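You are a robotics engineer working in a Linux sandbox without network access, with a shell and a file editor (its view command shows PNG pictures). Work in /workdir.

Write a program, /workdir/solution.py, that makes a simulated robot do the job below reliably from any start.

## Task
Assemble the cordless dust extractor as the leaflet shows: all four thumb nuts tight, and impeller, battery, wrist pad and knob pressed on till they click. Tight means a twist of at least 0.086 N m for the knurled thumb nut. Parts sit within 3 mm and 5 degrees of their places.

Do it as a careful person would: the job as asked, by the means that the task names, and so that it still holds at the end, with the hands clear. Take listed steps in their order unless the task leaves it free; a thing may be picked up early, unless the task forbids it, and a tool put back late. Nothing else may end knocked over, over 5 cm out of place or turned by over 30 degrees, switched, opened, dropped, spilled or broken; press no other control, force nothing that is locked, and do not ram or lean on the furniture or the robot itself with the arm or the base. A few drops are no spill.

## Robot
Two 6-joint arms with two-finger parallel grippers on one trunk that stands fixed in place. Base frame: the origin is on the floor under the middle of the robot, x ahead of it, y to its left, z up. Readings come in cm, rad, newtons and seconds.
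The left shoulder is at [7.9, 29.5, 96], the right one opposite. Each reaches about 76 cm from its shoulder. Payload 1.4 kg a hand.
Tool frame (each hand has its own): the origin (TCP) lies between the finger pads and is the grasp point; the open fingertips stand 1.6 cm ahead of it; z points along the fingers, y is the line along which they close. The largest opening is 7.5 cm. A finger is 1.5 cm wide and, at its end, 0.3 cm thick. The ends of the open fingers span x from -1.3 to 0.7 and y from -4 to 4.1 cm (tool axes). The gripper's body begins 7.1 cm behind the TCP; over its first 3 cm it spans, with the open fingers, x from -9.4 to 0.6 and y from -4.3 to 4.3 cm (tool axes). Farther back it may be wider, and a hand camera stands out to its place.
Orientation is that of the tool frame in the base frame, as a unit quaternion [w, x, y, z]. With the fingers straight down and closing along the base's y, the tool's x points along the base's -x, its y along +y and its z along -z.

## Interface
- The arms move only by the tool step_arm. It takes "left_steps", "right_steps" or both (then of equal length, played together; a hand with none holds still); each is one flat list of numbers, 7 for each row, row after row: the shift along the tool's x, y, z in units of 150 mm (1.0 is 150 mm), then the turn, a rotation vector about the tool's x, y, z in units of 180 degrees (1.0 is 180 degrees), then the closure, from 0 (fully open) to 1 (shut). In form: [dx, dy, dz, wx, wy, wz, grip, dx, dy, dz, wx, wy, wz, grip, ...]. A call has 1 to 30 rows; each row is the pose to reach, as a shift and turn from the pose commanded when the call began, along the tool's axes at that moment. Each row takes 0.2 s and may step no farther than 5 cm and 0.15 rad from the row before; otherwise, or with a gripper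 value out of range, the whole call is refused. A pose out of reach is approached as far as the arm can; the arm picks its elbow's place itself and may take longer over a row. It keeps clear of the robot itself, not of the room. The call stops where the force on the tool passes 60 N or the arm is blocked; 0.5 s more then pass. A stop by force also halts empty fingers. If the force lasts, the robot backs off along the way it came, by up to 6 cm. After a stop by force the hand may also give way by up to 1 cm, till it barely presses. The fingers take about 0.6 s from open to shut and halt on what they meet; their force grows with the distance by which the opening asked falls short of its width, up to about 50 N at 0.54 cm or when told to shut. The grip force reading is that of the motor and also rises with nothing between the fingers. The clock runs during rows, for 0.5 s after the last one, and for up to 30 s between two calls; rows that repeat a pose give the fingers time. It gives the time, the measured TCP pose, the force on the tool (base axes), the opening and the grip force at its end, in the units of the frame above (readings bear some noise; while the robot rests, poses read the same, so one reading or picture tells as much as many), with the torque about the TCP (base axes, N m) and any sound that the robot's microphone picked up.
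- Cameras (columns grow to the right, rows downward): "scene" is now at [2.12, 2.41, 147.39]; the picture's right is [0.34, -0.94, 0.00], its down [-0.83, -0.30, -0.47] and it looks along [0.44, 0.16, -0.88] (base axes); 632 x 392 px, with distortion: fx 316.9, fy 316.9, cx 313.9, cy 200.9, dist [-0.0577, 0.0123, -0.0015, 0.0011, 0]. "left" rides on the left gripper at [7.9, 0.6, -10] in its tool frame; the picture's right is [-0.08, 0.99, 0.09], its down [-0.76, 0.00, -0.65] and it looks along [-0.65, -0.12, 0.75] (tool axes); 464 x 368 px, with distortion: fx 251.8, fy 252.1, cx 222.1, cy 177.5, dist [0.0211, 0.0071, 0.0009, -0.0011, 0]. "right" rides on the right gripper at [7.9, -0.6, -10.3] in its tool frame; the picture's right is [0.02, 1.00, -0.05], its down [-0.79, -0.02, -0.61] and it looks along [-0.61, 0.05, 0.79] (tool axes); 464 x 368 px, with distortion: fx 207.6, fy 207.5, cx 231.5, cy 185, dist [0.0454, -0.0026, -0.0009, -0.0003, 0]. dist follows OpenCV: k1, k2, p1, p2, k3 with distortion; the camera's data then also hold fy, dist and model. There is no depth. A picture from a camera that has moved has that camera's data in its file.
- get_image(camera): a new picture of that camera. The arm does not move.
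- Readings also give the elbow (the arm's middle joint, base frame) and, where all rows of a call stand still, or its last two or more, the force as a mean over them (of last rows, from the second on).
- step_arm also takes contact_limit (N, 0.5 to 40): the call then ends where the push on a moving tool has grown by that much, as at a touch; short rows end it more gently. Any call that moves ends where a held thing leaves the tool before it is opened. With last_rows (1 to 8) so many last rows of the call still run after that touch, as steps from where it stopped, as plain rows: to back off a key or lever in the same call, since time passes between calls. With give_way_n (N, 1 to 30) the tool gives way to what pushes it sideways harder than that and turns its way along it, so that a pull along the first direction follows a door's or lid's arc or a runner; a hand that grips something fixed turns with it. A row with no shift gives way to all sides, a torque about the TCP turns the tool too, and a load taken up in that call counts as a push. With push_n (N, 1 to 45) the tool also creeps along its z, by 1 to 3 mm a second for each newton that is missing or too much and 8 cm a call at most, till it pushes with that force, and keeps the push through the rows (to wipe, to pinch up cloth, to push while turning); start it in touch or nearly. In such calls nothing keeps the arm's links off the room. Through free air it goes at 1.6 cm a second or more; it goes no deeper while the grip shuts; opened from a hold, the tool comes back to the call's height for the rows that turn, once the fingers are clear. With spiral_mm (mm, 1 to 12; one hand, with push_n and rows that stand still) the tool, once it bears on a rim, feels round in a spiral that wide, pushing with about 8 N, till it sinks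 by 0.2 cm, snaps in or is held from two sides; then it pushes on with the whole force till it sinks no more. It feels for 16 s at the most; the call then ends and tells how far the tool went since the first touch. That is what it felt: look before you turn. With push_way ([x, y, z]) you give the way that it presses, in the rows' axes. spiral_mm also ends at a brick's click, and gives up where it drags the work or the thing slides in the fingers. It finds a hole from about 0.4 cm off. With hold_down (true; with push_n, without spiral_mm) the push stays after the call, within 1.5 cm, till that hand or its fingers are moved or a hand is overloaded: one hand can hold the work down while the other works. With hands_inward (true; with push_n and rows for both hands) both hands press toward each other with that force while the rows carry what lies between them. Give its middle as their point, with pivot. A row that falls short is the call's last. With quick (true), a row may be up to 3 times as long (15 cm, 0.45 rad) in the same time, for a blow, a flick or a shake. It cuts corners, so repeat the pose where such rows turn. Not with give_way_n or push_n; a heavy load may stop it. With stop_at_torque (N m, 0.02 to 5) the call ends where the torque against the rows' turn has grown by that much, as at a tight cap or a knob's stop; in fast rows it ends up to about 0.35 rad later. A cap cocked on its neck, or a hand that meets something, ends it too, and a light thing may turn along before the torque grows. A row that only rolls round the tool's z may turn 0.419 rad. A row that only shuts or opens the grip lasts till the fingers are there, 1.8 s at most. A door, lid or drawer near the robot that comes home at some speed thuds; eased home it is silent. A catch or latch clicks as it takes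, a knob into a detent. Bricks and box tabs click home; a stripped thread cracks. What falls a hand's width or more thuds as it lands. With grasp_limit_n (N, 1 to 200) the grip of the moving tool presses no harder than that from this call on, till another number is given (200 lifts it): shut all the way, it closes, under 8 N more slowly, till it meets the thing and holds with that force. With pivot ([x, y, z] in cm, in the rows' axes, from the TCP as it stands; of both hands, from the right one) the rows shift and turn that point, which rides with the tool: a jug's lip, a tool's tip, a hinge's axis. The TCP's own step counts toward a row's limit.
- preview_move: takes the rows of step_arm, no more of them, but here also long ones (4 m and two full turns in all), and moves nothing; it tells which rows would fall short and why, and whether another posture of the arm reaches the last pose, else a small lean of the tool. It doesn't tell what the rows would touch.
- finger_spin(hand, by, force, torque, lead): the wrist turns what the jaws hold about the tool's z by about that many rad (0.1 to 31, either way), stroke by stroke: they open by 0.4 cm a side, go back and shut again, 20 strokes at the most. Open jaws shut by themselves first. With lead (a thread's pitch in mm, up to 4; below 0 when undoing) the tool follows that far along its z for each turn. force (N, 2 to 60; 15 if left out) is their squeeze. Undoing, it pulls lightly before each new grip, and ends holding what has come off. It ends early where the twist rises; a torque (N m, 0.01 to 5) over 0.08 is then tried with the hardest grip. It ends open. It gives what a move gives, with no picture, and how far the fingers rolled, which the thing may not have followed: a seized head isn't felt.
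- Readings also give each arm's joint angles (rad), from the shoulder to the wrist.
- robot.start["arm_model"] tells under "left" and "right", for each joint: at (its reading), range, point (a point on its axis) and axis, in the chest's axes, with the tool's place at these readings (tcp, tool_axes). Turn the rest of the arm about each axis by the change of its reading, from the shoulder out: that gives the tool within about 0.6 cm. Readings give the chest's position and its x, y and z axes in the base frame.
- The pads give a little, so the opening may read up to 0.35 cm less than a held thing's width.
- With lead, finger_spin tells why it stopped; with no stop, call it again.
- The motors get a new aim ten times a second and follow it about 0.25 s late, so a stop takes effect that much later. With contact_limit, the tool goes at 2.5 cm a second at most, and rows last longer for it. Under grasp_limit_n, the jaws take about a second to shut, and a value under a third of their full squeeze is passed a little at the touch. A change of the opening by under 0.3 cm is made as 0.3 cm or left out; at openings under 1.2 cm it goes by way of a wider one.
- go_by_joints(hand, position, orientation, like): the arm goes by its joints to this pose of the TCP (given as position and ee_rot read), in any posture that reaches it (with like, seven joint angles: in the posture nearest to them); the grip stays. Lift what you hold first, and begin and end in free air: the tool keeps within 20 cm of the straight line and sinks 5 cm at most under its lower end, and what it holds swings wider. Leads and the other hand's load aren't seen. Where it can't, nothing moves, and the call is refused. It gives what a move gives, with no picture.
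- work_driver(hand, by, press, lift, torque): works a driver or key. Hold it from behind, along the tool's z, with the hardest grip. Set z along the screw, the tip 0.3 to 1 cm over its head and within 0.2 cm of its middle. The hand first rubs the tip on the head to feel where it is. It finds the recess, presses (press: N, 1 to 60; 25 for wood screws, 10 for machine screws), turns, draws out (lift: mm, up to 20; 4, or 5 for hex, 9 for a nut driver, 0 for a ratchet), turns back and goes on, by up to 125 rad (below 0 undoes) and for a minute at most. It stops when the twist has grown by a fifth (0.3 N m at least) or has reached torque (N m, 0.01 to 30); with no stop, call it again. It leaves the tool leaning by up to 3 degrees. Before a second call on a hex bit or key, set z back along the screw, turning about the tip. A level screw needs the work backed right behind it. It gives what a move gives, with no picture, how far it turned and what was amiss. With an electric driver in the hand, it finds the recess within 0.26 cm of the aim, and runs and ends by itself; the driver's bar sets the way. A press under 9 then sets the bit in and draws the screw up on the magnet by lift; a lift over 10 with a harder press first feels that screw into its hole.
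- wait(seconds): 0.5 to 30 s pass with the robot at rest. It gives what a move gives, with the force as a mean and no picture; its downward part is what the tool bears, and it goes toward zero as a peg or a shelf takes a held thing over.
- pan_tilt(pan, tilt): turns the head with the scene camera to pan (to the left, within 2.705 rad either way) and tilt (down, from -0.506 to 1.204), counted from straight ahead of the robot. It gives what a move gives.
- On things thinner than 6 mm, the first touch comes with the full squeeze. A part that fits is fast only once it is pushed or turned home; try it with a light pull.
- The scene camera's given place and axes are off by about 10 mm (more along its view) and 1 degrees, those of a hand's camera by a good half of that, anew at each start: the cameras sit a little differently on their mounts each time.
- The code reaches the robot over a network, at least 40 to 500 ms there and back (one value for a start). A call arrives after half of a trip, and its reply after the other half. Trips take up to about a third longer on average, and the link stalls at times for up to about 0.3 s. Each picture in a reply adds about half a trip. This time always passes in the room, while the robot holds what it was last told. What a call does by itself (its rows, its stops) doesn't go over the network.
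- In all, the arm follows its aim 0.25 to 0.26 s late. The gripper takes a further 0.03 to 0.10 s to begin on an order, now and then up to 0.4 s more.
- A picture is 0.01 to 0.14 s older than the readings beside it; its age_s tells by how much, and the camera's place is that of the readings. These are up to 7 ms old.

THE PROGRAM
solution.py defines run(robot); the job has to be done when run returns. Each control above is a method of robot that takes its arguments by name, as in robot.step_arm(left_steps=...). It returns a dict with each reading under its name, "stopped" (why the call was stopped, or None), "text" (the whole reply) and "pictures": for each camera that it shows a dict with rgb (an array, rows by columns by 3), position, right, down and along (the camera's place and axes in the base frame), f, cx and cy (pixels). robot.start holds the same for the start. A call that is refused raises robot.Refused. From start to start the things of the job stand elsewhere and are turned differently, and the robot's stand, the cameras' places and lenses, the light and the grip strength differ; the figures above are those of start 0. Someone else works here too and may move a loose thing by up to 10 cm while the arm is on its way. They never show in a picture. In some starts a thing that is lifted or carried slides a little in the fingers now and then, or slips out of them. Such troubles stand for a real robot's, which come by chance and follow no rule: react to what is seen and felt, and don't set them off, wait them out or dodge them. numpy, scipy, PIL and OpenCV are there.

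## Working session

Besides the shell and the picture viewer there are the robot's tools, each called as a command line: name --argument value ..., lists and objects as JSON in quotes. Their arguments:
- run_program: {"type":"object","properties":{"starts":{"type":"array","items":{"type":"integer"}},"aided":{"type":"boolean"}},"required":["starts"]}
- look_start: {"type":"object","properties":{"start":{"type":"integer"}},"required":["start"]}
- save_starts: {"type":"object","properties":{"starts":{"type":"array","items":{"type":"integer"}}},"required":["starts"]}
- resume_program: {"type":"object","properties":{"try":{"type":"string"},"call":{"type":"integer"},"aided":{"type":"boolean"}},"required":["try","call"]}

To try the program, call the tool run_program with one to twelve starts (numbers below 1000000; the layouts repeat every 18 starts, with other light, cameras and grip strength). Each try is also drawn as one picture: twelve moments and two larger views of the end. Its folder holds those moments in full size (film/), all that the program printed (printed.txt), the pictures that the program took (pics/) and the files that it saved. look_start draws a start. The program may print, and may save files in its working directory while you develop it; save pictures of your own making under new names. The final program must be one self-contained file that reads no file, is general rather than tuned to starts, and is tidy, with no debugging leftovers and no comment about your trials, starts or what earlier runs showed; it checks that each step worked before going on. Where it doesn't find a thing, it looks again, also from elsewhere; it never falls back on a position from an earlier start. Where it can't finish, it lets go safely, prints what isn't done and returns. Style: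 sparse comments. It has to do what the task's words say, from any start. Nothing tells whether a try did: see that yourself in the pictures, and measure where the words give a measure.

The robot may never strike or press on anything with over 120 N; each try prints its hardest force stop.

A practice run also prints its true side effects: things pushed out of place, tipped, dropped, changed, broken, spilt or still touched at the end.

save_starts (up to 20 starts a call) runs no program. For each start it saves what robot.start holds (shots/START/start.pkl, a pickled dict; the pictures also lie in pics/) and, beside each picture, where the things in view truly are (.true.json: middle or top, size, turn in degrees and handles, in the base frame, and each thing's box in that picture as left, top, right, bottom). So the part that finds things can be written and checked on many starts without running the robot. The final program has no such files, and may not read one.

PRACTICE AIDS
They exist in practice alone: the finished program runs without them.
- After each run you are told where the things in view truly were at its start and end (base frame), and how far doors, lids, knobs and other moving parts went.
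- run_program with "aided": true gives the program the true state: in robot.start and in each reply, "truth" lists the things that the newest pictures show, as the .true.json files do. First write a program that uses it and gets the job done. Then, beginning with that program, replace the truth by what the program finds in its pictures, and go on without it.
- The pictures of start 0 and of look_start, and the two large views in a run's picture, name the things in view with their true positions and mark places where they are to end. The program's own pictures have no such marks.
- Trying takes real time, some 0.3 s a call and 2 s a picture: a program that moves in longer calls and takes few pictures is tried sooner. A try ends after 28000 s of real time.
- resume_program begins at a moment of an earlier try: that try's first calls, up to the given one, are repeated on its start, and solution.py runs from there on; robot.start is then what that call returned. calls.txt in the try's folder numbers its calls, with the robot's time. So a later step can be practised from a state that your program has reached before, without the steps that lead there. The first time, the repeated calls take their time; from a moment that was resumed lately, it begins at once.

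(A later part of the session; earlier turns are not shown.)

```bash
cd /workdir && cat src/e_arm.py src/f_room.py
```

```text
# ---------------------------------------------------------------- one arm

class Trouble(Exception):
    """A step did not go as planned."""


class Arm:
    """Drives an arm by its joints, allowing for their friction and play. q is where the links stand."""

    PLAY = np.array([2.6, 1.0, 0.3, 0.8, 1.8, 2.0]) * 1e-3
    DRAG = np.array([8, 30, 15, 17, 18, 20]) * 1e-3
    STIFFNESS = np.array([80, 80, 80, 10, 10, 10.0])

    def __init__(self, robot, hand, sounds):
        self.robot, self.hand, self.side = robot, hand, 1 if hand == "left" else -1
        self.motor = read_joints(hand, self.side, robot.start)
        self.q, self.aim = self.motor.copy(), self.motor.copy()
        self.trail = np.outer([0, 1, -1], self.DRAG)
        self.stick = self.trail.copy()
        self.width = self.opening = robot.start[hand + "_grip_width"]
        self.first_view = View(robot.start["pictures"].get(hand) or robot.get_image(camera=hand)["pictures"][hand])
        self.cal = Calibration(self.side, inv(forward(self.side, self.q)) @ self.first_view.given)
        self.held, self.sounds, self.adrift, self.twist, self.bound_for = None, sounds, False, 0.0, self.tool

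    @property
    def tool(self):
        return self.cal.tool(self.q)

    def read(self, reply):
        self.reply = reply  #dev
        self.motor = read_joints(self.hand, self.side, reply)
        self.q = np.clip(self.q, self.motor - self.PLAY, self.motor + self.PLAY)
        self.width = reply[self.hand + "_grip_width"]
        self.twist = reply[self.hand + "_wrist_torque"][2]
        self.sounds.append(str(reply.get("heard", "")))
        why = reply["stopped"] or next((key for key in reply if "out of reach" in key), None)
        dev_reply(self, reply)  #dev
        if why:
            self.aim, self.adrift = self.motor.copy(), True
            raise Trouble(why)

    def resync(self):
        """After a stop, gives the robot an outright pose again for later rows to count from."""
        T = forward(self.side, self.motor)
        with contextlib.suppress(self.robot.Refused):
            reply = self.robot.go_by_joints(hand=self.hand, position=T[:3, 3].tolist(), orientation=to_quaternion(T[:3, :3]),
                                            like=np.insert(self.motor, 2, 0).tolist())
            self.aim, self.adrift = self.motor.copy(), False
            self.read(reply)

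    def play(self, aims, opening=None, **options):
        """Sends the motors through these aims."""
        self.opening = self.opening if opening is None else opening
        rows, last = [], self.aim
        for aim in aims:
            step = gap(forward(self.side, aim), forward(self.side, last))
            parts = int(max(norm(step[:3]) / 4.5, norm(step[3:]) / 0.14)) + 1
            rows += [last + (aim - last) * (k + 1) / parts for k in range(parts)]
            last = aim
        for first in range(0, len(rows), 30):
            origin, steps = inv(forward(self.side, self.aim)), []
            for self.aim in rows[first:first + 30]:
                T = origin @ forward(self.side, self.aim)
                steps += [*T[:3, 3] / 15, *rotvec(T[:3, :3]) / np.pi, np.clip(1 - self.opening / 7.5, 0, 1)]
            self.read(self.robot.step_arm(**{self.hand + "_steps": [float(x) for x in steps]}, **options))

    def ease(self, aim):
        """Nears an aim ever more slowly, so that the motors do not overshoot it."""
        self.play([aim + (self.aim - aim) * left for left in (0.5, 0.25, 0.11, 0.04, 0)])

    def relax(self):
        """Lets a push die away."""
        self.play(np.linspace(self.aim, self.motor, 3 + int(abs(self.aim - self.motor).max() / 0.015))[1:])

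    def follow(self, path, opening=None, extra=0.0):
        """Leads the links along a path of joint angles, each motor aiming ahead by its friction."""
        aims, way, turn, last = [], np.zeros(6, int), self.q.copy(), self.q.copy()
        for q in path:
            now = np.where(abs(q - last) > 0.0006, np.sign(q - last), way).astype(int)
            turn = np.where(now != way, last, turn)
            way, last = now, np.where((q - last) * now > 0, q, last)
            aims.append(q + way * self.PLAY + self.trail[way, range(6)])
        before = self.motor
        self.play(np.array(aims) + extra, opening)
        ran = (abs(last - turn) > 0.02) & (abs(self.motor - before) > 0.008)
        if not np.any(extra):
            self.q = np.where(ran, self.motor - way * self.PLAY, self.q)
            lag = way * np.clip(way * (self.aim - self.motor), 0.4 * self.DRAG, 1.8 * self.DRAG)
            self.trail[way, range(6)] += 0.5 * ran * (lag - self.trail[way, range(6)])

    def sweep(self, q0, q1, pace=4.0):
        """Rows of an even joint move in steps of up to pace cm, easing off at the end."""
        poses = [forward(self.side, q0 + (q1 - q0) * k / 6) for k in range(7)]
        steps = np.array([gap(a, b) for a, b in zip(poses[1:], poses)])
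        n = int(6 * max(norm(steps[:, :3], axis=1).max(), norm(steps[:, 3:], axis=1).max() * 31) / pace) + 1
        return [q0 + (q1 - q0) * k / n for k in (*range(1, n), n - 0.4, n - 0.1, n)]

    def line(self, T, pace=2.0):
        """Rows of a straight move of the tool, as far as it can go."""
        start, path = self.tool, []
        step = gap(T, start)
        n = int(max(norm(step[:3]), 31 * norm(step[3:])) / pace) + 1
        for k in (*range(1, n), n - 0.4, n - 0.1, n):
            q = self.cal.joints(nudge(start, step * k / n), 0.02)
            if q is None:
                break
            path.append(q)
        return path or [self.q]

    def glide(self, T, opening=None, pace=2.0):
        self.follow(self.line(T, pace), opening)

    def rise(self, height, opening=None, pace=2.0):
        self.glide(above(self.tool, height), opening, pace)

    def grip(self, opening, squeeze=200):
        self.play([self.motor] * (3 if opening else 7), opening, grasp_limit_n=float(squeeze))

    def jacobian(self, point):
        return jacobian(self.side, self.q, apply(forward(self.side, self.q), point))

    def landing(self, goal, point):
        """For a tool point that is to land as at goal by a dip of the shoulder alone:
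        the miss as things stand, and the joint steps that mend it."""
        tool = self.tool
        here = apply(tool, point)
        error = np.r_[apply(goal, point) - here, gap(goal, tool)[3:]]
        J = self.jacobian(point)
        weight = np.array([100, 100, 100, 50, 50, 150])
        steps = np.linalg.lstsq(np.vstack([J * weight[:, None], np.diag([100, 0, 1e5, 20, 20, 20])]),
                                np.r_[error * weight, np.zeros(6)], rcond=None)[0]
        return error - J[:, 1] * error[2] / J[2, 1], steps

    def height(self, goal, point):
        return (apply(self.tool, point) - apply(goal, point))[2]

    def raised(self, q, height):
        """Joint angles q with the shoulder alone lifting the tool by height."""
        return q + np.eye(6)[1] * height / jacobian(self.side, q)[2, 1]

    def undip(self, height):
        self.follow(self.sweep(self.q, self.raised(self.q, height), 1.0))

    def hover(self, goal, point, spare):
        """Comes straight down to where a short dip leads to goal."""
        q = self.cal.joints(goal)
        if q is None:
            raise Trouble("the place is out of reach")
        arc = jacobian(self.side, q)[:3, 1]
        height = np.clip(0.45 * abs(arc[2]) / norm(arc[:2]), 0.45, 0.85) + spare
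        start = self.cal.tool(self.raised(q, height))
        if self.height(goal, point) < 1.5:
            self.rise(2 - self.height(goal, point), pace=1.0)
        if norm(gap(start, self.tool)[:2]) > 0.4 or self.height(goal, point) > 3.5:
            self.glide(shift(z=min(self.height(goal, point), 2.8) - height) @ start, pace=1.0)
        self.glide(start, pace=0.7)
        if self.height(goal, point) > height + 0.45:
            self.dip(shift(z=height) @ goal, point)

    def trim(self, goal, point, tolerance):
        """Mends the landing with the joints that move in fine steps."""
        for attempt in range(6):
            miss, steps = self.landing(goal, point)
            say("   trim", showgap(miss), steps * 1e3)  #dev
            way = (np.sign(steps) * (abs(steps) > [0.0012, 9, 9, tolerance / 30, tolerance / 25, 0.007])).astype(int)
            near = norm(miss[:2]) < tolerance * (1 + 0.15 * attempt) and abs(miss[5]) < 0.009
            if near or not way.any() or self.height(goal, point) < 0.2:
                return
            wanted = np.where(way, self.q + steps + way * self.PLAY, self.motor)
            self.ease(wanted + self.stick[way, range(6)])
            lead = way * (self.stick[way, range(6)] + 0.6 * (wanted - self.motor))
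            self.stick[way, range(6)] = way * np.clip(lead, 0.4 * self.DRAG, 1.8 * self.DRAG)

    def bearing(self, force, point):
        """How far ahead the motors must aim for a tool point to bear with this force."""
        return self.jacobian(point)[:3].T @ force / 100 / self.STIFFNESS

    def dip(self, goal, point, force=0.0):
        """Lowers the shoulder alone till the tool point is at its goal, and bears on it."""
        step = self.bearing(-force * UP, point)[1] - self.height(goal, point) / self.jacobian(point)[2, 1]
        aims = np.tile(self.motor, (5, 1))
        aims[:, 1] = self.q[1] + self.PLAY[1] + self.trail[1, 1] + step * np.array([0.25, 0.5, 0.75, 1, 1])
        self.play(aims)

    def lower(self, T, point):
        self.follow(self.line(T, 0.4), extra=self.bearing(-2 * UP, point))

    def look(self):
        reply = self.robot.get_image(camera=self.hand)
        self.sounds.append(str(reply.get("heard", "")))
        if "heard" in reply: say("  !! look", reply["heard"])  #dev
        view = View(reply["pictures"][self.hand])
        view.q, view.width = self.q.copy(), self.width
        self.place(view)  #dev
        dev_view(self, view, reply)  #dev
        return self.place(view)

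    def foresee(self, q):
        """A stand-in for the view from joint angles q, good for telling what it would show."""
        view = copy.copy(self.first_view)
        view.q, view.width = q, self.width
        return self.place(view)

    def place(self, view):
        view.tool = self.cal.tool(view.q)
        view.T = view.tool @ self.cal.mount
        view.fingers = (finger_shape(round(view.width, 2)), view.tool)
        return view

    def learn_fingers(self, view):
        """Notes where the camera sees its own fingers."""
        camera, view.T = view.T, self.cal.mount
        shape, prior = view.fingers[0], spread(0.8, 0.8, 1, 1)
        if self.cal.finger_fits:
            fit = Fit(view, shape, np.eye(4), prior)
        else:
            fit = search(view, shape, [shift(z=z) for z in (-0.7, 0, 0.7)], prior, radius=30, reaches=(10, 7, 4, 3, 2))
        if fit and fit.share > 0.5:
            cov = np.linalg.inv(fit.info / 10 + prior) + np.linalg.inv(spread(0.03, 0.03, 0.3, 0.3))
            self.cal.finger_fits.append((inv(view.T) @ fit.T, np.linalg.inv(cov)))
        view.T = camera
        return fit


# ---------------------------------------------------------------- the room: what is where, and ways through it

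TIPS = np.array([0, 0, 1.4])
PITCHES = np.arange(-35, 41, 5) * DEG


def grip_pose(point, yaw, pitch):
    """The tool pose with the fingertips down at point, the fingers pointing outward by pitch."""
    depth = max(0.6 * np.sin(pitch), -0.4 * np.sin(pitch)) + 0.45 * np.cos(pitch)
    return pose(rot_z(yaw) @ rot([0, -pitch, 0]) @ FINGERS_DOWN, point + depth * UP) @ shift(z=-1.15)


def above(T, rise):
    """A tool pose higher by rise, and a little farther out where it is close to the robot."""
    return shift(x=np.clip(19 - T[0, 3], 0, 1.5), z=rise) @ T


def lattice(*ranges):
    return np.array(list(itertools.product(*(np.linspace(*r) for r in ranges))))


@functools.lru_cache(64)
def finger_points(opening):
    rows = [(x, s * (opening / 2 + np.interp(z, (-7.1, -1.3, 1.6), (2.9, 0.76, 0.3)) * out), z)
            for z in np.linspace(1.6, -7.1, 12) for x in np.linspace(0.64, z - 1.9, round(4.2 - 0.7 * z))
            for s in (1, -1) for out in (0, 1)]
    return np.array(rows)


# Balls (x, y, z, radius) that fill the gripper's body and its camera.
HAND = np.vstack([lattice((-8.4, -0.2, 5), (-3.2, 3.2, 4), (-7.5, -9.5, 2), (1.5, 1.5, 1)),
                  [(8.5, 0, -10.8, 2.3), (4, 0, -12.5, 2.5), (-4.4, 0, -13, 4), (-4.4, 0, -17, 4.5)]])
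SIGHT = np.linspace((7.9, 0, -10, 0.3), (2.4, 0, -2.2, 0.5), 8)


def packed(boxes):
    """Boxes, given as pairs of a pose and a size as in Kind, made ready for box_distances."""
    return np.array([inv(T) for T, _ in boxes]), np.array([size for _, size in boxes], float)


def box_distances(boxes, points):
    frames, sizes = boxes
    x, y, z = (frames[:, :3, :3] @ points.T + frames[:, :3, 3:]).transpose(1, 0, 2)
    hx, hy, height, corner = sizes.T[..., None]
    x, y, up = abs(x) - (hx - corner), abs(y) - (hy - corner), abs(z - height / 2) - height / 2
    return outside(outside(x, y) - corner, up)


def outside(a, b):
    """The distance from a square corner, given those from its two sides."""
    return np.where((a > 0) & (b > 0), np.sqrt(a * a + b * b), np.maximum(a, b))


# The robot's own shelf and the feet of its arms, with the berth that it gives them.
OWN_BODY = packed([(shift(z=78.5), (15.9, 58, 5.5, 0)), *((shift(6, y, 84), (5.9, 5.9, 14, 5)) for y in (30, -30))])


class Room:
    def __init__(self, robot):
        self.robot, self.sounds = robot, []
        self.arms = [Arm(robot, hand, self.sounds) for hand in ("left", "right")]
        self.things, self.board, self.chassis, self.active = [], None, None, None
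        self.last_seen, self.spoiled = {}, []

    @property
    def level(self):
        return self.board.T[2, 3] + BOARD.size[2]

    @property
    def shelf(self):
        return Thing(SHELF, shift(*np.mean([arm.cal.x[:3] for arm in self.arms], 0) + 79 * UP))

    @property
    def clicked(self):
        heard = "".join(self.sounds)
        return max(heard.rfind("snap"), heard.rfind("click")) > heard.rfind("pop")

    def boxes(self, *skip):
        """The table, the board and what lies on them."""
        boxes = [(shift(z=self.board.T[2, 3] - 20), (200, 200, 20, 0))]
        for thing in (self.board, *self.things):
            if thing not in skip and thing.grip is None:
                boxes += [(thing.T @ shift(*at), size) for at, size in thing.kind.boxes or [((0, 0), thing.kind.size)]]
        return boxes

    def obstacles(self, arm, *skip):
        leaflet = self.board.T @ shift(x=17.5) @ pose(rot([0, 33 * DEG, 0])) @ shift(x=10), (10, 24, 32, 0)
        other_hand = self.rest(-arm.side) @ shift(z=-30), (11, 7, 32, 0)
        table, _, *things = self.boxes(*skip)
        board = self.board.T, np.subtract(BOARD.size, (0.2, 0.2, 0.15, 0))  # a finger may brush its edge
        return packed([table, board, *things, leaflet, (self.shelf.T, SHELF.size), other_hand])

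    @staticmethod
    def clearance(arm, q, opening, boxes, landing=False):
        """Room left round the arm and its load. When landing, what lies lower than the fingertips is no matter to them."""
        T, (told, joints, _) = arm.cal.tool(q), chain(arm.side, q)
        balls, fingers = np.vstack([HAND, SIGHT]) if landing else HAND, finger_points(round(opening, 1))
        centres = np.vstack([apply(T, balls[:, :3]), np.linspace(joints[2], joints[3], 6)])
        room = (box_distances(boxes, centres) - np.r_[balls[:, 3], [5] * 6]).min()
        if told[0, 3] < 38:
            room = min(room, (box_distances(OWN_BODY, apply(told, HAND[:, :3])) - HAND[:, 3]).min(),
                       box_distances(OWN_BODY, apply(told, fingers)).min())
        points = apply(T, fingers)
        near = box_distances(boxes, T[None, :3, 3])[:, 0] < 20
        if landing:
            near &= boxes[0][:, 2] @ np.r_[points[points[:, 2].argmin()], 1] + 0.25 < boxes[1][:, 2]
        elif arm.held:
            hx, hy, height, _ = arm.held.kind.size
            n = int(hx) + 2
            points = np.vstack([points, apply(T @ arm.held.grip, lattice((-hx, hx, n), (-hy, hy, n), (0, height, 2)))])
        return box_distances((boxes[0][near], boxes[1][near]), points).min(initial=room)

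    def strain(self, arm, T, opening, boxes, rise, care=1.0, limit=np.inf):
        """How awkward it is to land the tool at T from rise above it; inf where it cannot be done or passes limit."""
        q = arm.cal.joints(T, 0.08 * care)
        if q is None:
            return np.inf
        strain = 0.1 / min(0.4, *(q - JOINT_LOW), *(JOINT_HIGH - q)) + 0.15 / (q[2] - 0.3) ** 2 + 0.15 * q[5] ** 2
        strain += (20 / norm((T[:3, 3] - shoulder(arm.side))[:2])) ** 2
        strain += 5 * sum(norm(gap(T, was)[:2]) < 2.5 and norm(gap(T, was)[3:]) < 0.4 for was in self.spoiled)
        high = arm.cal.joints(above(T, rise), 0.055 * care) if strain + 1 / 1.2 < limit else None
        if high is None:
            return np.inf
        room = self.clearance(arm, q, opening, boxes, True)
        if room > 0:
            room = min(room, self.clearance(arm, high, opening, boxes, True))
        return strain + 0.2 / (high[2] - 0.3) ** 2 + 1 / min(room, 1.2) if room > 0.12 * care ** 2 else np.inf

    def lifted(self, arm, q, height):
        """Joint angles near q with the tool at least this high over the board."""
        T = arm.cal.tool(q)
        out = unit((T[:3, 3] - shoulder(arm.side)) * [1, 1, 0])
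        for away, pitch in ((0, 0), (0, 0.15), (-3, 0.1), (3, 0.3), (0, 0.45), (6, 0.6), (9, 0.8)):
            step = np.r_[away * out + max(0, self.level + height - T[2, 3]) * UP, pitch * np.cross(out, UP)]
            raised = arm.cal.joints(nudge(T, step), 0.05)
            if raised is not None:
                return raised
        return q

    def travel(self, arm, T, opening=None):
        """Moves the tool to T through free air."""
        if arm is not self.active:
            self.park()
            self.active, arm.adrift = arm, True
        if arm.adrift:
            arm.resync()
        arm.bound_for, goal, boxes = T, arm.cal.joints(T, 0.02), self.obstacles(arm)
        if goal is None:
            raise Trouble("the place is out of reach")
        wide = arm.width if opening is None else max(arm.width, opening)
        ends = [(arm.cal.tool(q), self.clearance(arm, q, wide, boxes)) for q in (arm.q, goal)]

        def shortage(corners):
            worst = 0.0
            for q in (q for a, b in zip(corners, corners[1:]) for q in arm.sweep(a, b, 2.0)[:-2]):
                at = arm.cal.tool(q)[:3, 3]
                wanted = min(3, *(room - 0.3 + 0.2 * norm(at - end[:3, 3]) for end, room in ends))
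                worst = max(worst, wanted - self.clearance(arm, q, wide, boxes))
            return worst

        hub = arm.cal.joints(grip_pose(np.array([33, 18 * arm.side, self.level + 19]), -0.4 * arm.side, 0.3))
        routes = [[self.lifted(arm, arm.q, h), *via, self.lifted(arm, goal, h)]
                  for h, via in ((0, ()), (6, ()), (9, ()), (11, ()), (14, ()), (17, ()), (22, ()), (15, [hub]), (22, [hub]))]
        best = np.inf, None
        for route in routes:
            corners = [arm.q, *route, goal]
            best = min(best, (shortage(corners), corners), key=lambda option: option[0])
            if best[0] == 0:
                break
        short, corners = best
        say("travel", arm.hand, show(T), "short", short, "ends", ends[0][1], ends[1][1])  #dev
        if short > 2:
            raise Trouble("there is no free way")
        legs = [arm.sweep(a, b) for a, b in zip(corners, corners[1:]) if abs(a - b).max() > 0.002]
        arm.follow([q for leg in legs for q in leg] or [goal], opening)

    @staticmethod
    def rest(side):
        return grip_pose(np.array([26, 48 * side, 96]), 0.6 * side, 0.1)

    def park(self):
        if self.active:
            self.travel(self.active, self.rest(self.active.side))
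            self.active = None
```

```bash
cd /workdir && cat src/g_eyes.py
```

```text
# ---------------------------------------------------------------- finding things

TABLE_HEIGHT = 74.5
SHARP_RANGE = 36
TIPPED = lattice((33 * DEG, 90 * DEG, 2), (0, 345 * DEG, 24))
SPECKS = (((1, 0, -1), (DAMPER, NUT)), ((0.25, 0.25, 0), (NUT,)), ((-0.17, -0.17, -0.17), (KNOB,)))


def flat(T):
    return pose(rot_z(yaw_of(T)), T[:3, 3])


def slide_to(T, z, eye):
    """T moved along the line of sight to the height z."""
    ray = T[:3, 3] - eye
    return shift(*ray * (z - T[2, 3]) / ray[2]) @ T


def find_board(view):
    """The best fit of the board to the bluish patches of a picture."""
    grid = lattice((5, 105, 201), (-75, 75, 301), (TABLE_HEIGHT, TABLE_HEIGHT, 1)).reshape(201, 301, 3)
    colour = cv2.blur(view.sample(view.project(grid)), (3, 3))
    blue = (colour[..., 2] - colour[..., 0]) / (colour.sum(2) + 60)
    guesses = []
    for share in (88, 90, 92):
        mask = cv2.morphologyEx(np.uint8(blue > np.percentile(blue, share)), cv2.MORPH_OPEN, np.ones((3, 3)))
        _, labels, stats, _ = cv2.connectedComponentsWithStats(mask)
        middle, (a, b), angle = cv2.minAreaRect(np.float32(grid[labels == 1 + stats[1:, 4].argmax()][:, :2]))
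        yaw = wrap((angle + 90 * (a > b)) * DEG, np.pi)
        guesses += [pose(rot_z(yaw + k * 1.5 * DEG), (*middle, TABLE_HEIGHT + z)) for k in range(-2, 3) for z in (-2, 0, 2)]
    return search(view, BOARD.shape, guesses, spread(2, 1, 0.5, 3), radius=40, tries=5)


def tipped(kind, tilt, yaw):
    """The pose of a small part that rests at the origin with its top tipped toward yaw."""
    radius, half = kind.size[0], kind.size[2] / 2
    height = max(half * abs(np.cos(tilt)) + 0.55 * radius * np.sin(tilt), radius * np.sin(tilt))
    return shift(z=height) @ spin(yaw) @ pose(rot([0, tilt, 0])) @ shift(z=-half)


def foot_of(kind, T):
    """The point on the ground under a small part."""
    middle = [0, 0, kind.size[2] / 2]
    return apply(T, middle) - apply(tipped(kind, tilt_of(T), 0), middle)


def resting(kind, T, eye, board, margin):
    """The poses in which a large part seen at T can rest: on the board, on the table, or across the board's edge."""
    table, step, poses = board[2, 3], BOARD.size[2], []
    for z in (step, 0, step / 2):
        here = slide_to(flat(T), table + z, eye)
        local = apply(inv(board), here[:3, 3])[:2]
        beyond = abs(local) - BOARD.size[:2]
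        side = beyond.argmax()
        out, beyond = board[:3, side] * np.sign(local[side]), beyond[side]
        half = abs(out @ here[:3, :2]) @ np.subtract(kind.size[:2], kind.size[3]) + kind.size[3]
        if z == step and beyond < margin or z == 0 and beyond > half - margin:
            poses.append(here)
        elif z == step / 2 and -margin < beyond < half + margin:
            tilt = step / (beyond + half)
            poses.append(nudge(slide_to(here, table + half * tilt, eye), np.r_[0, 0, 0, tilt * np.cross(UP, out)]))
    return poses


def perches(point, eye, boxes, margin):
    """Where the line of sight through a point meets the top of a box with room for a small part, the likeliest first."""
    frames, sizes = boxes
    broad = np.flatnonzero(sizes[:, :2].min(1) > 1.5)
    up, ray = frames[broad, 2], point - eye
    points = eye + np.outer((sizes[broad, 2] - up[:, :3] @ eye - up[:, 3]) / (up[:, :3] @ ray), ray)
    doubt = np.maximum(box_distances(boxes, points)[broad].diagonal(), 0.5 - box_distances(boxes, points + 0.6 * UP).min(0))
    return sorted(points[doubt < doubt.min() + margin], key=lambda p: -p[2]) if doubt.min() < 0.29 else []


def perched(kind, T, eye, boxes, margin):
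    """The poses in which a small part seen at T can rest."""
    foot = foot_of(kind, T)
    return [shift(*point - foot) @ T for point in perches(foot, eye, boxes, margin)]


def specks(view, board, mix, dark):
    """Points where something of a small part's size stands out in a mix of R, G and B."""
    grid = apply(board, lattice((-25, 17, 169), (-55, 55, 441), (1.2, 1.2, 1))).reshape(169, 441, 3)
    pixels = view.project(grid)
    level = cv2.GaussianBlur(np.log(np.maximum(view.sample(pixels), 0) + 15) @ np.float32(mix), (0, 0), 0.8)
    for operation, size in ((cv2.MORPH_CLOSE, 7 if dark else 5), (cv2.MORPH_TOPHAT, 15), (cv2.MORPH_OPEN, 5 if sum(mix) else 3)):
        level = cv2.morphologyEx(level, operation, cv2.getStructuringElement(cv2.MORPH_ELLIPSE, (size, size)))
    level = cv2.GaussianBlur(level, (0, 0), 1.5)
    peaks = (level == cv2.dilate(level, np.ones((7, 7)))) & (level > 0.15) & view.inside(pixels, 10)
    return zip(level[peaks], grid[peaks])


class Eyes(Room):
    def in_the_way(self, view, near, *skip):
        return [view.fingers, self.shelf.body] + [t.body for t in self.things if t not in skip and norm(t.T[:3, 3] - near) < 20]

    def loose(self, kind):
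        return [thing for thing in self.things if thing.kind is kind and thing.seat is None]

    def missing(self, kind):
        return sum(thing.kind is kind for thing in self.things) < kind.count

    def vacant(self, point, anywhere=False):
        """Whether a part that is not yet known could lie at this point; with anywhere, also on top of a large one."""
        x, y, _ = apply(inv(self.board.T), point)
        taken = [(pose(rot_z(yaw_of(t.T)), t.middle - 15 * UP), (*t.kind.size[:2], 30, t.kind.size[3]))
                 for t in self.things if t.kind.small or not anywhere]
        return -24 < x < 16.5 and abs(y) < 55 and not (taken and box_distances(packed(taken), point[None]).min() < 0.5)

    def find_large(self, view, kind, places):
        """The best fit of a large part within some 7 cm of any of the places, or None."""
        period = 2 * np.pi / (7 if kind is IMPELLER else kind.fold)
        eye, found, fits, tried = view.T[:3, 3], [], [], []
        for place, yaw in itertools.product(places, np.linspace(0, period, round(period / 0.2), endpoint=False)):
            if view.inside(view.project(place), -30):
                scale = view.focal[0] / norm(place - eye)
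                found += match(view, kind.shape, pose(rot_z(yaw), place), [view.fingers], 7.5 * scale, 1.2 if scale < 6 else 2, 2)
        for _, T in sorted(found, key=lambda m: -m[0]):
            at = slide_to(T, self.level, eye)[:3, 3]
            if len(tried) < 10 and sum(norm(at - p) < 3 for p in tried) < 3 and self.vacant(at) and view.inside(view.project(at)):
                tried.append(at)
                fits += [Fit(view, kind.shape, rest, spread(1, 0.1, 0.5, 6), self.in_the_way(view, at), (5, 3, 2, 2))
                         for rest in resting(kind, T, eye, self.board.T, 0.8)]
        fit = max(fits, key=merit, default=None)
        say("  large", view.n, kind.name, fit and (round(fit.share, 2), int(fit.count), show(fit.T))); dev_fit(view, kind, fit)  #dev
        return fit if fit and fit.share > 0.6 and fit.count > 30 else None

    def shows(self, view, point):
        eye = view.T[:3, 3]
        reach = first_hit(eye, unit(point + ring(0.6, 0, n=4) - eye), self.in_the_way(view, point))[0]
        return view.inside(view.project(point), 12) and reach.min() > norm(point - eye) - 1.5

    def leads(self, view, kinds, anywhere=False):
        """Points of a view that may be unknown small parts, the plainest first, each with the kinds it may be."""
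        boxes = packed(self.boxes())
        found = [(strength, point, [kind for kind in kinds if kind in suits])
                 for mix, suits in SPECKS if set(kinds) & set(suits)
                 for strength, point in specks(view, self.board.T, mix, KNOB in suits)]
        for _, point, may_be in sorted(found, key=lambda lead: -lead[0]):
            for foot in perches(point - 0.6 * UP, view.T[:3, 3] - 0.6 * UP, boxes, 0.1)[:1] or [point - 0.6 * UP]:
                if self.vacant(foot, anywhere) and self.shows(view, foot + 0.6 * UP):
                    yield foot + 0.6 * UP, may_be

    @staticmethod
    def vote(kind, point, views, attitude, boxes):
        """How well a small part in an attitude (tilt, yaw) explains the views near a point: score, outline share, thing."""
        T, scores, fits = shift(*point - 0.6 * UP) @ tipped(kind, *attitude), [], []
        for view in views:
            radius = 1.2 * view.focal[0] / ((point - view.T[:3, 3]) @ view.T[:3, 2])
            for score, at in match(view, kind.shape, T, [view.fingers], radius, 1.0, 1):
                for rest in perched(kind, at, view.T[:3, 3], boxes, 0.1)[:1]:
                    scores.append(score)
                    fits.append(Fit(view, kind.shape, rest, spread(1, 0.03, 0.3, 3), [view.fingers], (2, 2)))
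        if 2 * len(fits) < max(len(views), 1):
            return 0, 0, None
        share, best = np.mean([fit.share for fit in fits]), max(fits, key=merit)
        T = min(perched(kind, best.T, best.eye, boxes, 0.2), default=best.T,
                key=lambda at: sum(off_line(at[:3, 3], fit.eye, fit.T[:3, 3]) for fit in fits if fit is not best))
        return np.mean(scores) * share ** 2 * (0.87 if attitude[0] else 1), share, Thing(kind, T, best.eye)

    def identify(self, kinds, point, views):
        """The best vote for a small part at a point, by the nearest views."""
        boxes = packed(self.boxes())
        near = sorted((v for v in views if self.shows(v, point) and norm(point - v.T[:3, 3]) < SHARP_RANGE),
                      key=lambda v: norm(point - v.T[:3, 3]))[:3]
        votes = [self.vote(kind, point, near, (tilt, 0), boxes) for kind in kinds for tilt in (0, np.pi)[:1 + (kind is not DAMPER)]]
        if 0.3 < max(vote[1] for vote in votes) < 0.88:
            votes += [self.vote(kind, point, near, at, boxes) for kind in kinds for at in TIPPED[24 * (kind is not NUT):]]
        return max(votes, key=lambda vote: vote[0])

    def find_small(self, views, kinds, anywhere=False):
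        """Adds the small parts of these kinds that the views show and that are not yet known."""
        votes, tried = [], []
        for view in views[::-1]:
            for point, may_be in self.leads(view, kinds, anywhere):
                may_be = [kind for kind in may_be if not any(kind is was and norm(point - at) < 1.2 for at, was in tried)]
                if may_be and norm(point - view.T[:3, 3]) < SHARP_RANGE:
                    tried += [(point, kind) for kind in may_be]
                    votes.append(self.identify(may_be, point, views))
        for score, share, thing in sorted((vote for vote in votes if vote[1] > 0.7), key=lambda vote: -vote[0]):
            say("  small", thing.kind.name, score, share, show(thing.T), self.vacant(thing.middle, anywhere)); DEV.setdefault("cand", []).append((score, share, thing.T, thing.kind, self.vacant(thing.middle, anywhere)))  #dev
            likely = self.vacant(thing.middle) and tilt_of(thing.T) < 0.3
            if score > (0.4 if not self.missing(thing.kind) else 0.17 if likely else 0.23) and self.vacant(thing.middle, anywhere):
                self.things.append(thing)

    def find(self, views, kind, anywhere=False):
        if kind.small:
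            self.find_small(views, [kind], anywhere)
            return
        places = apply(self.board.T, lattice((-15, 11, 3), (-40, 40, 7), (BOARD.size[2], BOARD.size[2], 1)))
        fit = max(filter(None, (self.find_large(view, kind, places) for view in views)), key=merit, default=None)
        if fit:
            self.things.append(Thing(kind, fit.T, fit.eye))

    def seek(self, kind, last_seen=None):
        """Looks about for a missing part: where it was last seen, from the head, and all over the table."""
        def pictures():
            if last_seen is not None and kind.small:
                yield self.glance(last_seen)
            view = self.overview()
            yield [view]
            points = [point for point, _ in itertools.islice(self.leads(view, [kind]), 5)]
            yield from map(self.glance, points if kind.small or last_seen is None else [last_seen])
            if not self.loose(kind):
                points = apply(self.board.T, lattice((-16, 10, 3), (-40, 40, 5), (1.5, 1.5, 1)))
                yield from map(self.glance, sorted(points, key=lambda p: -p[1] if last_seen is None else norm(p - last_seen)))

        say("SEEK", kind.name, last_seen); DEV["tag"] = "seek " + kind.name  #dev
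        for views in pictures():
            self.find(views, kind, last_seen is not None)
            if not self.missing(kind):
                return

    def overview(self, pan=0.0):
        """A picture from the head, its camera set right by the board."""
        self.park()
        self.robot.pan_tilt(pan=pan, tilt=1.1)
        reply = self.robot.get_image(camera="scene")
        view = View(reply["pictures"]["scene"])
        fit = find_board(view)
        if not fit or fit.share < 0.45:
            raise Trouble("the board is not in sight")
        if self.board is None:
            upright = nudge(view.T, np.r_[0, 0, 0, np.cross(fit.T[:3, 2], UP)]) @ inv(view.T)
            self.board = Thing(BOARD, flat(upright @ fit.T))
        view.T = self.board.T @ inv(fit.T) @ view.T
        dev_view(None, view, reply)  #dev
        return view

    def look(self, arm):
        view = arm.look()
        if arm.held:
            arm.held.T = view.tool @ arm.held.grip
        return view

    def peer(self, arm, point, distance, slants, opening=None):
        """A picture of a point from the first slant (yaw, pitch, lean in degrees) that can be had, or None."""
        boxes = self.obstacles(arm)
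        for yaw, pitch, lean in np.array(slants) * DEG:
            T = pose(rot_z(heading(arm.side, point) + yaw) @ rot([0, -pitch, 0]) @ rot([lean, 0, 0]) @ FINGERS_DOWN)
            T = shift(*point - apply(T @ arm.cal.mount, [0, -0.15 * distance, distance])) @ T
            T = shift(z=max(0, self.level + 12 - T[2, 3])) @ T
            q, sight = arm.cal.joints(T, 0.06), np.linspace(point, (T @ arm.cal.mount)[:3, 3], 10)[3:]
            if q is not None and self.clearance(arm, q, 7.5, boxes) > 2 and box_distances(boxes, sight).min() > 0.5:
                with contextlib.suppress(Trouble):
                    self.travel(arm, T, opening)
                    return self.look(arm)
        return None

    def glance(self, point):
        """Pictures of a point from two sides, by the handier arm."""
        tilts = sorted(itertools.product((10, -10, 30, -30, 50, 70), (0, 20, -20, 40, -40)), key=norm)
        for arm in sorted(self.arms, key=lambda arm: norm(point - shoulder(arm.side)) - 15 * (arm is self.active)):
            looks = (self.peer(arm, point, 22, [(yaw, *tilt) for tilt in tilts], 1.6) for yaw in (-45, 45, 0))
            views = list(itertools.islice(filter(None, looks), 2))
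            if views:
                return views
        return []

    def learn_chassis(self, arm, view):
        known, rough = self.chassis.T, len(arm.cal.sightings) < 3
        guesses = [known @ shift(z=z) @ spin(a * DEG) for z, a in lattice((-3, 3, 5), (-5, 5, 3))] if rough else [known]
        arm.place(view)
        fit = search(view, CHASSIS.shape, guesses, spread(2, 2, 4, 5), [view.fingers], 65 if rough else 25, 5, (9, 6, 4, 3, 2))
        say("cal", view.n, fit and (round(float(fit.share), 2), int(fit.count), showgap(gap(fit.T, known)))); dev_fit(view, CHASSIS, fit)  #dev
        if not fit or fit.share < 0.7:
            return False
        arm.cal.add(view.q, view, fit, known)
        arm.cal.solve()
        return True

    def calibrate(self, arm):
        """Looks at the chassis from several sides to learn how the arm and its camera truly stand."""
        views, missed = [], []
        DEV["tag"] = "cal"  #dev
        for yaw, pitch, lean, opening in ((0, 0, 0, 7.5), (-35, 10, 0, 3), (-80, 15, 20, 2), (0, 25, 0, 1.6),
                                          (80, 15, -20, 2.5), (35, 10, 0, 3.5), (0, -15, 0, 5)):
            slants = [(yaw, pitch, lean), (yaw * 0.8, pitch + 10, lean * 1.3), (yaw * 0.7, pitch + 20, lean * 1.3), (yaw, pitch - 15, 0)]
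            view = self.peer(arm, apply(self.chassis.T, [0, 0, DECK]), 25, slants, opening)
            if view:
                views.append(view)
                arm.learn_fingers(view)
                arm.cal.solve()
                if not self.learn_chassis(arm, view):
                    missed.append(view)
        for view in missed:
            self.learn_chassis(arm, view)
        say(arm.cal.x[:3], arm.cal.x[3:18] * 1e3, arm.cal.x[18:21], arm.cal.x[21:] * 1e3)  #dev
        if len(arm.cal.sightings) < 3:
            raise Trouble(f"the {arm.hand} hand cannot see the chassis")
        return [arm.place(view) for view in views]
```

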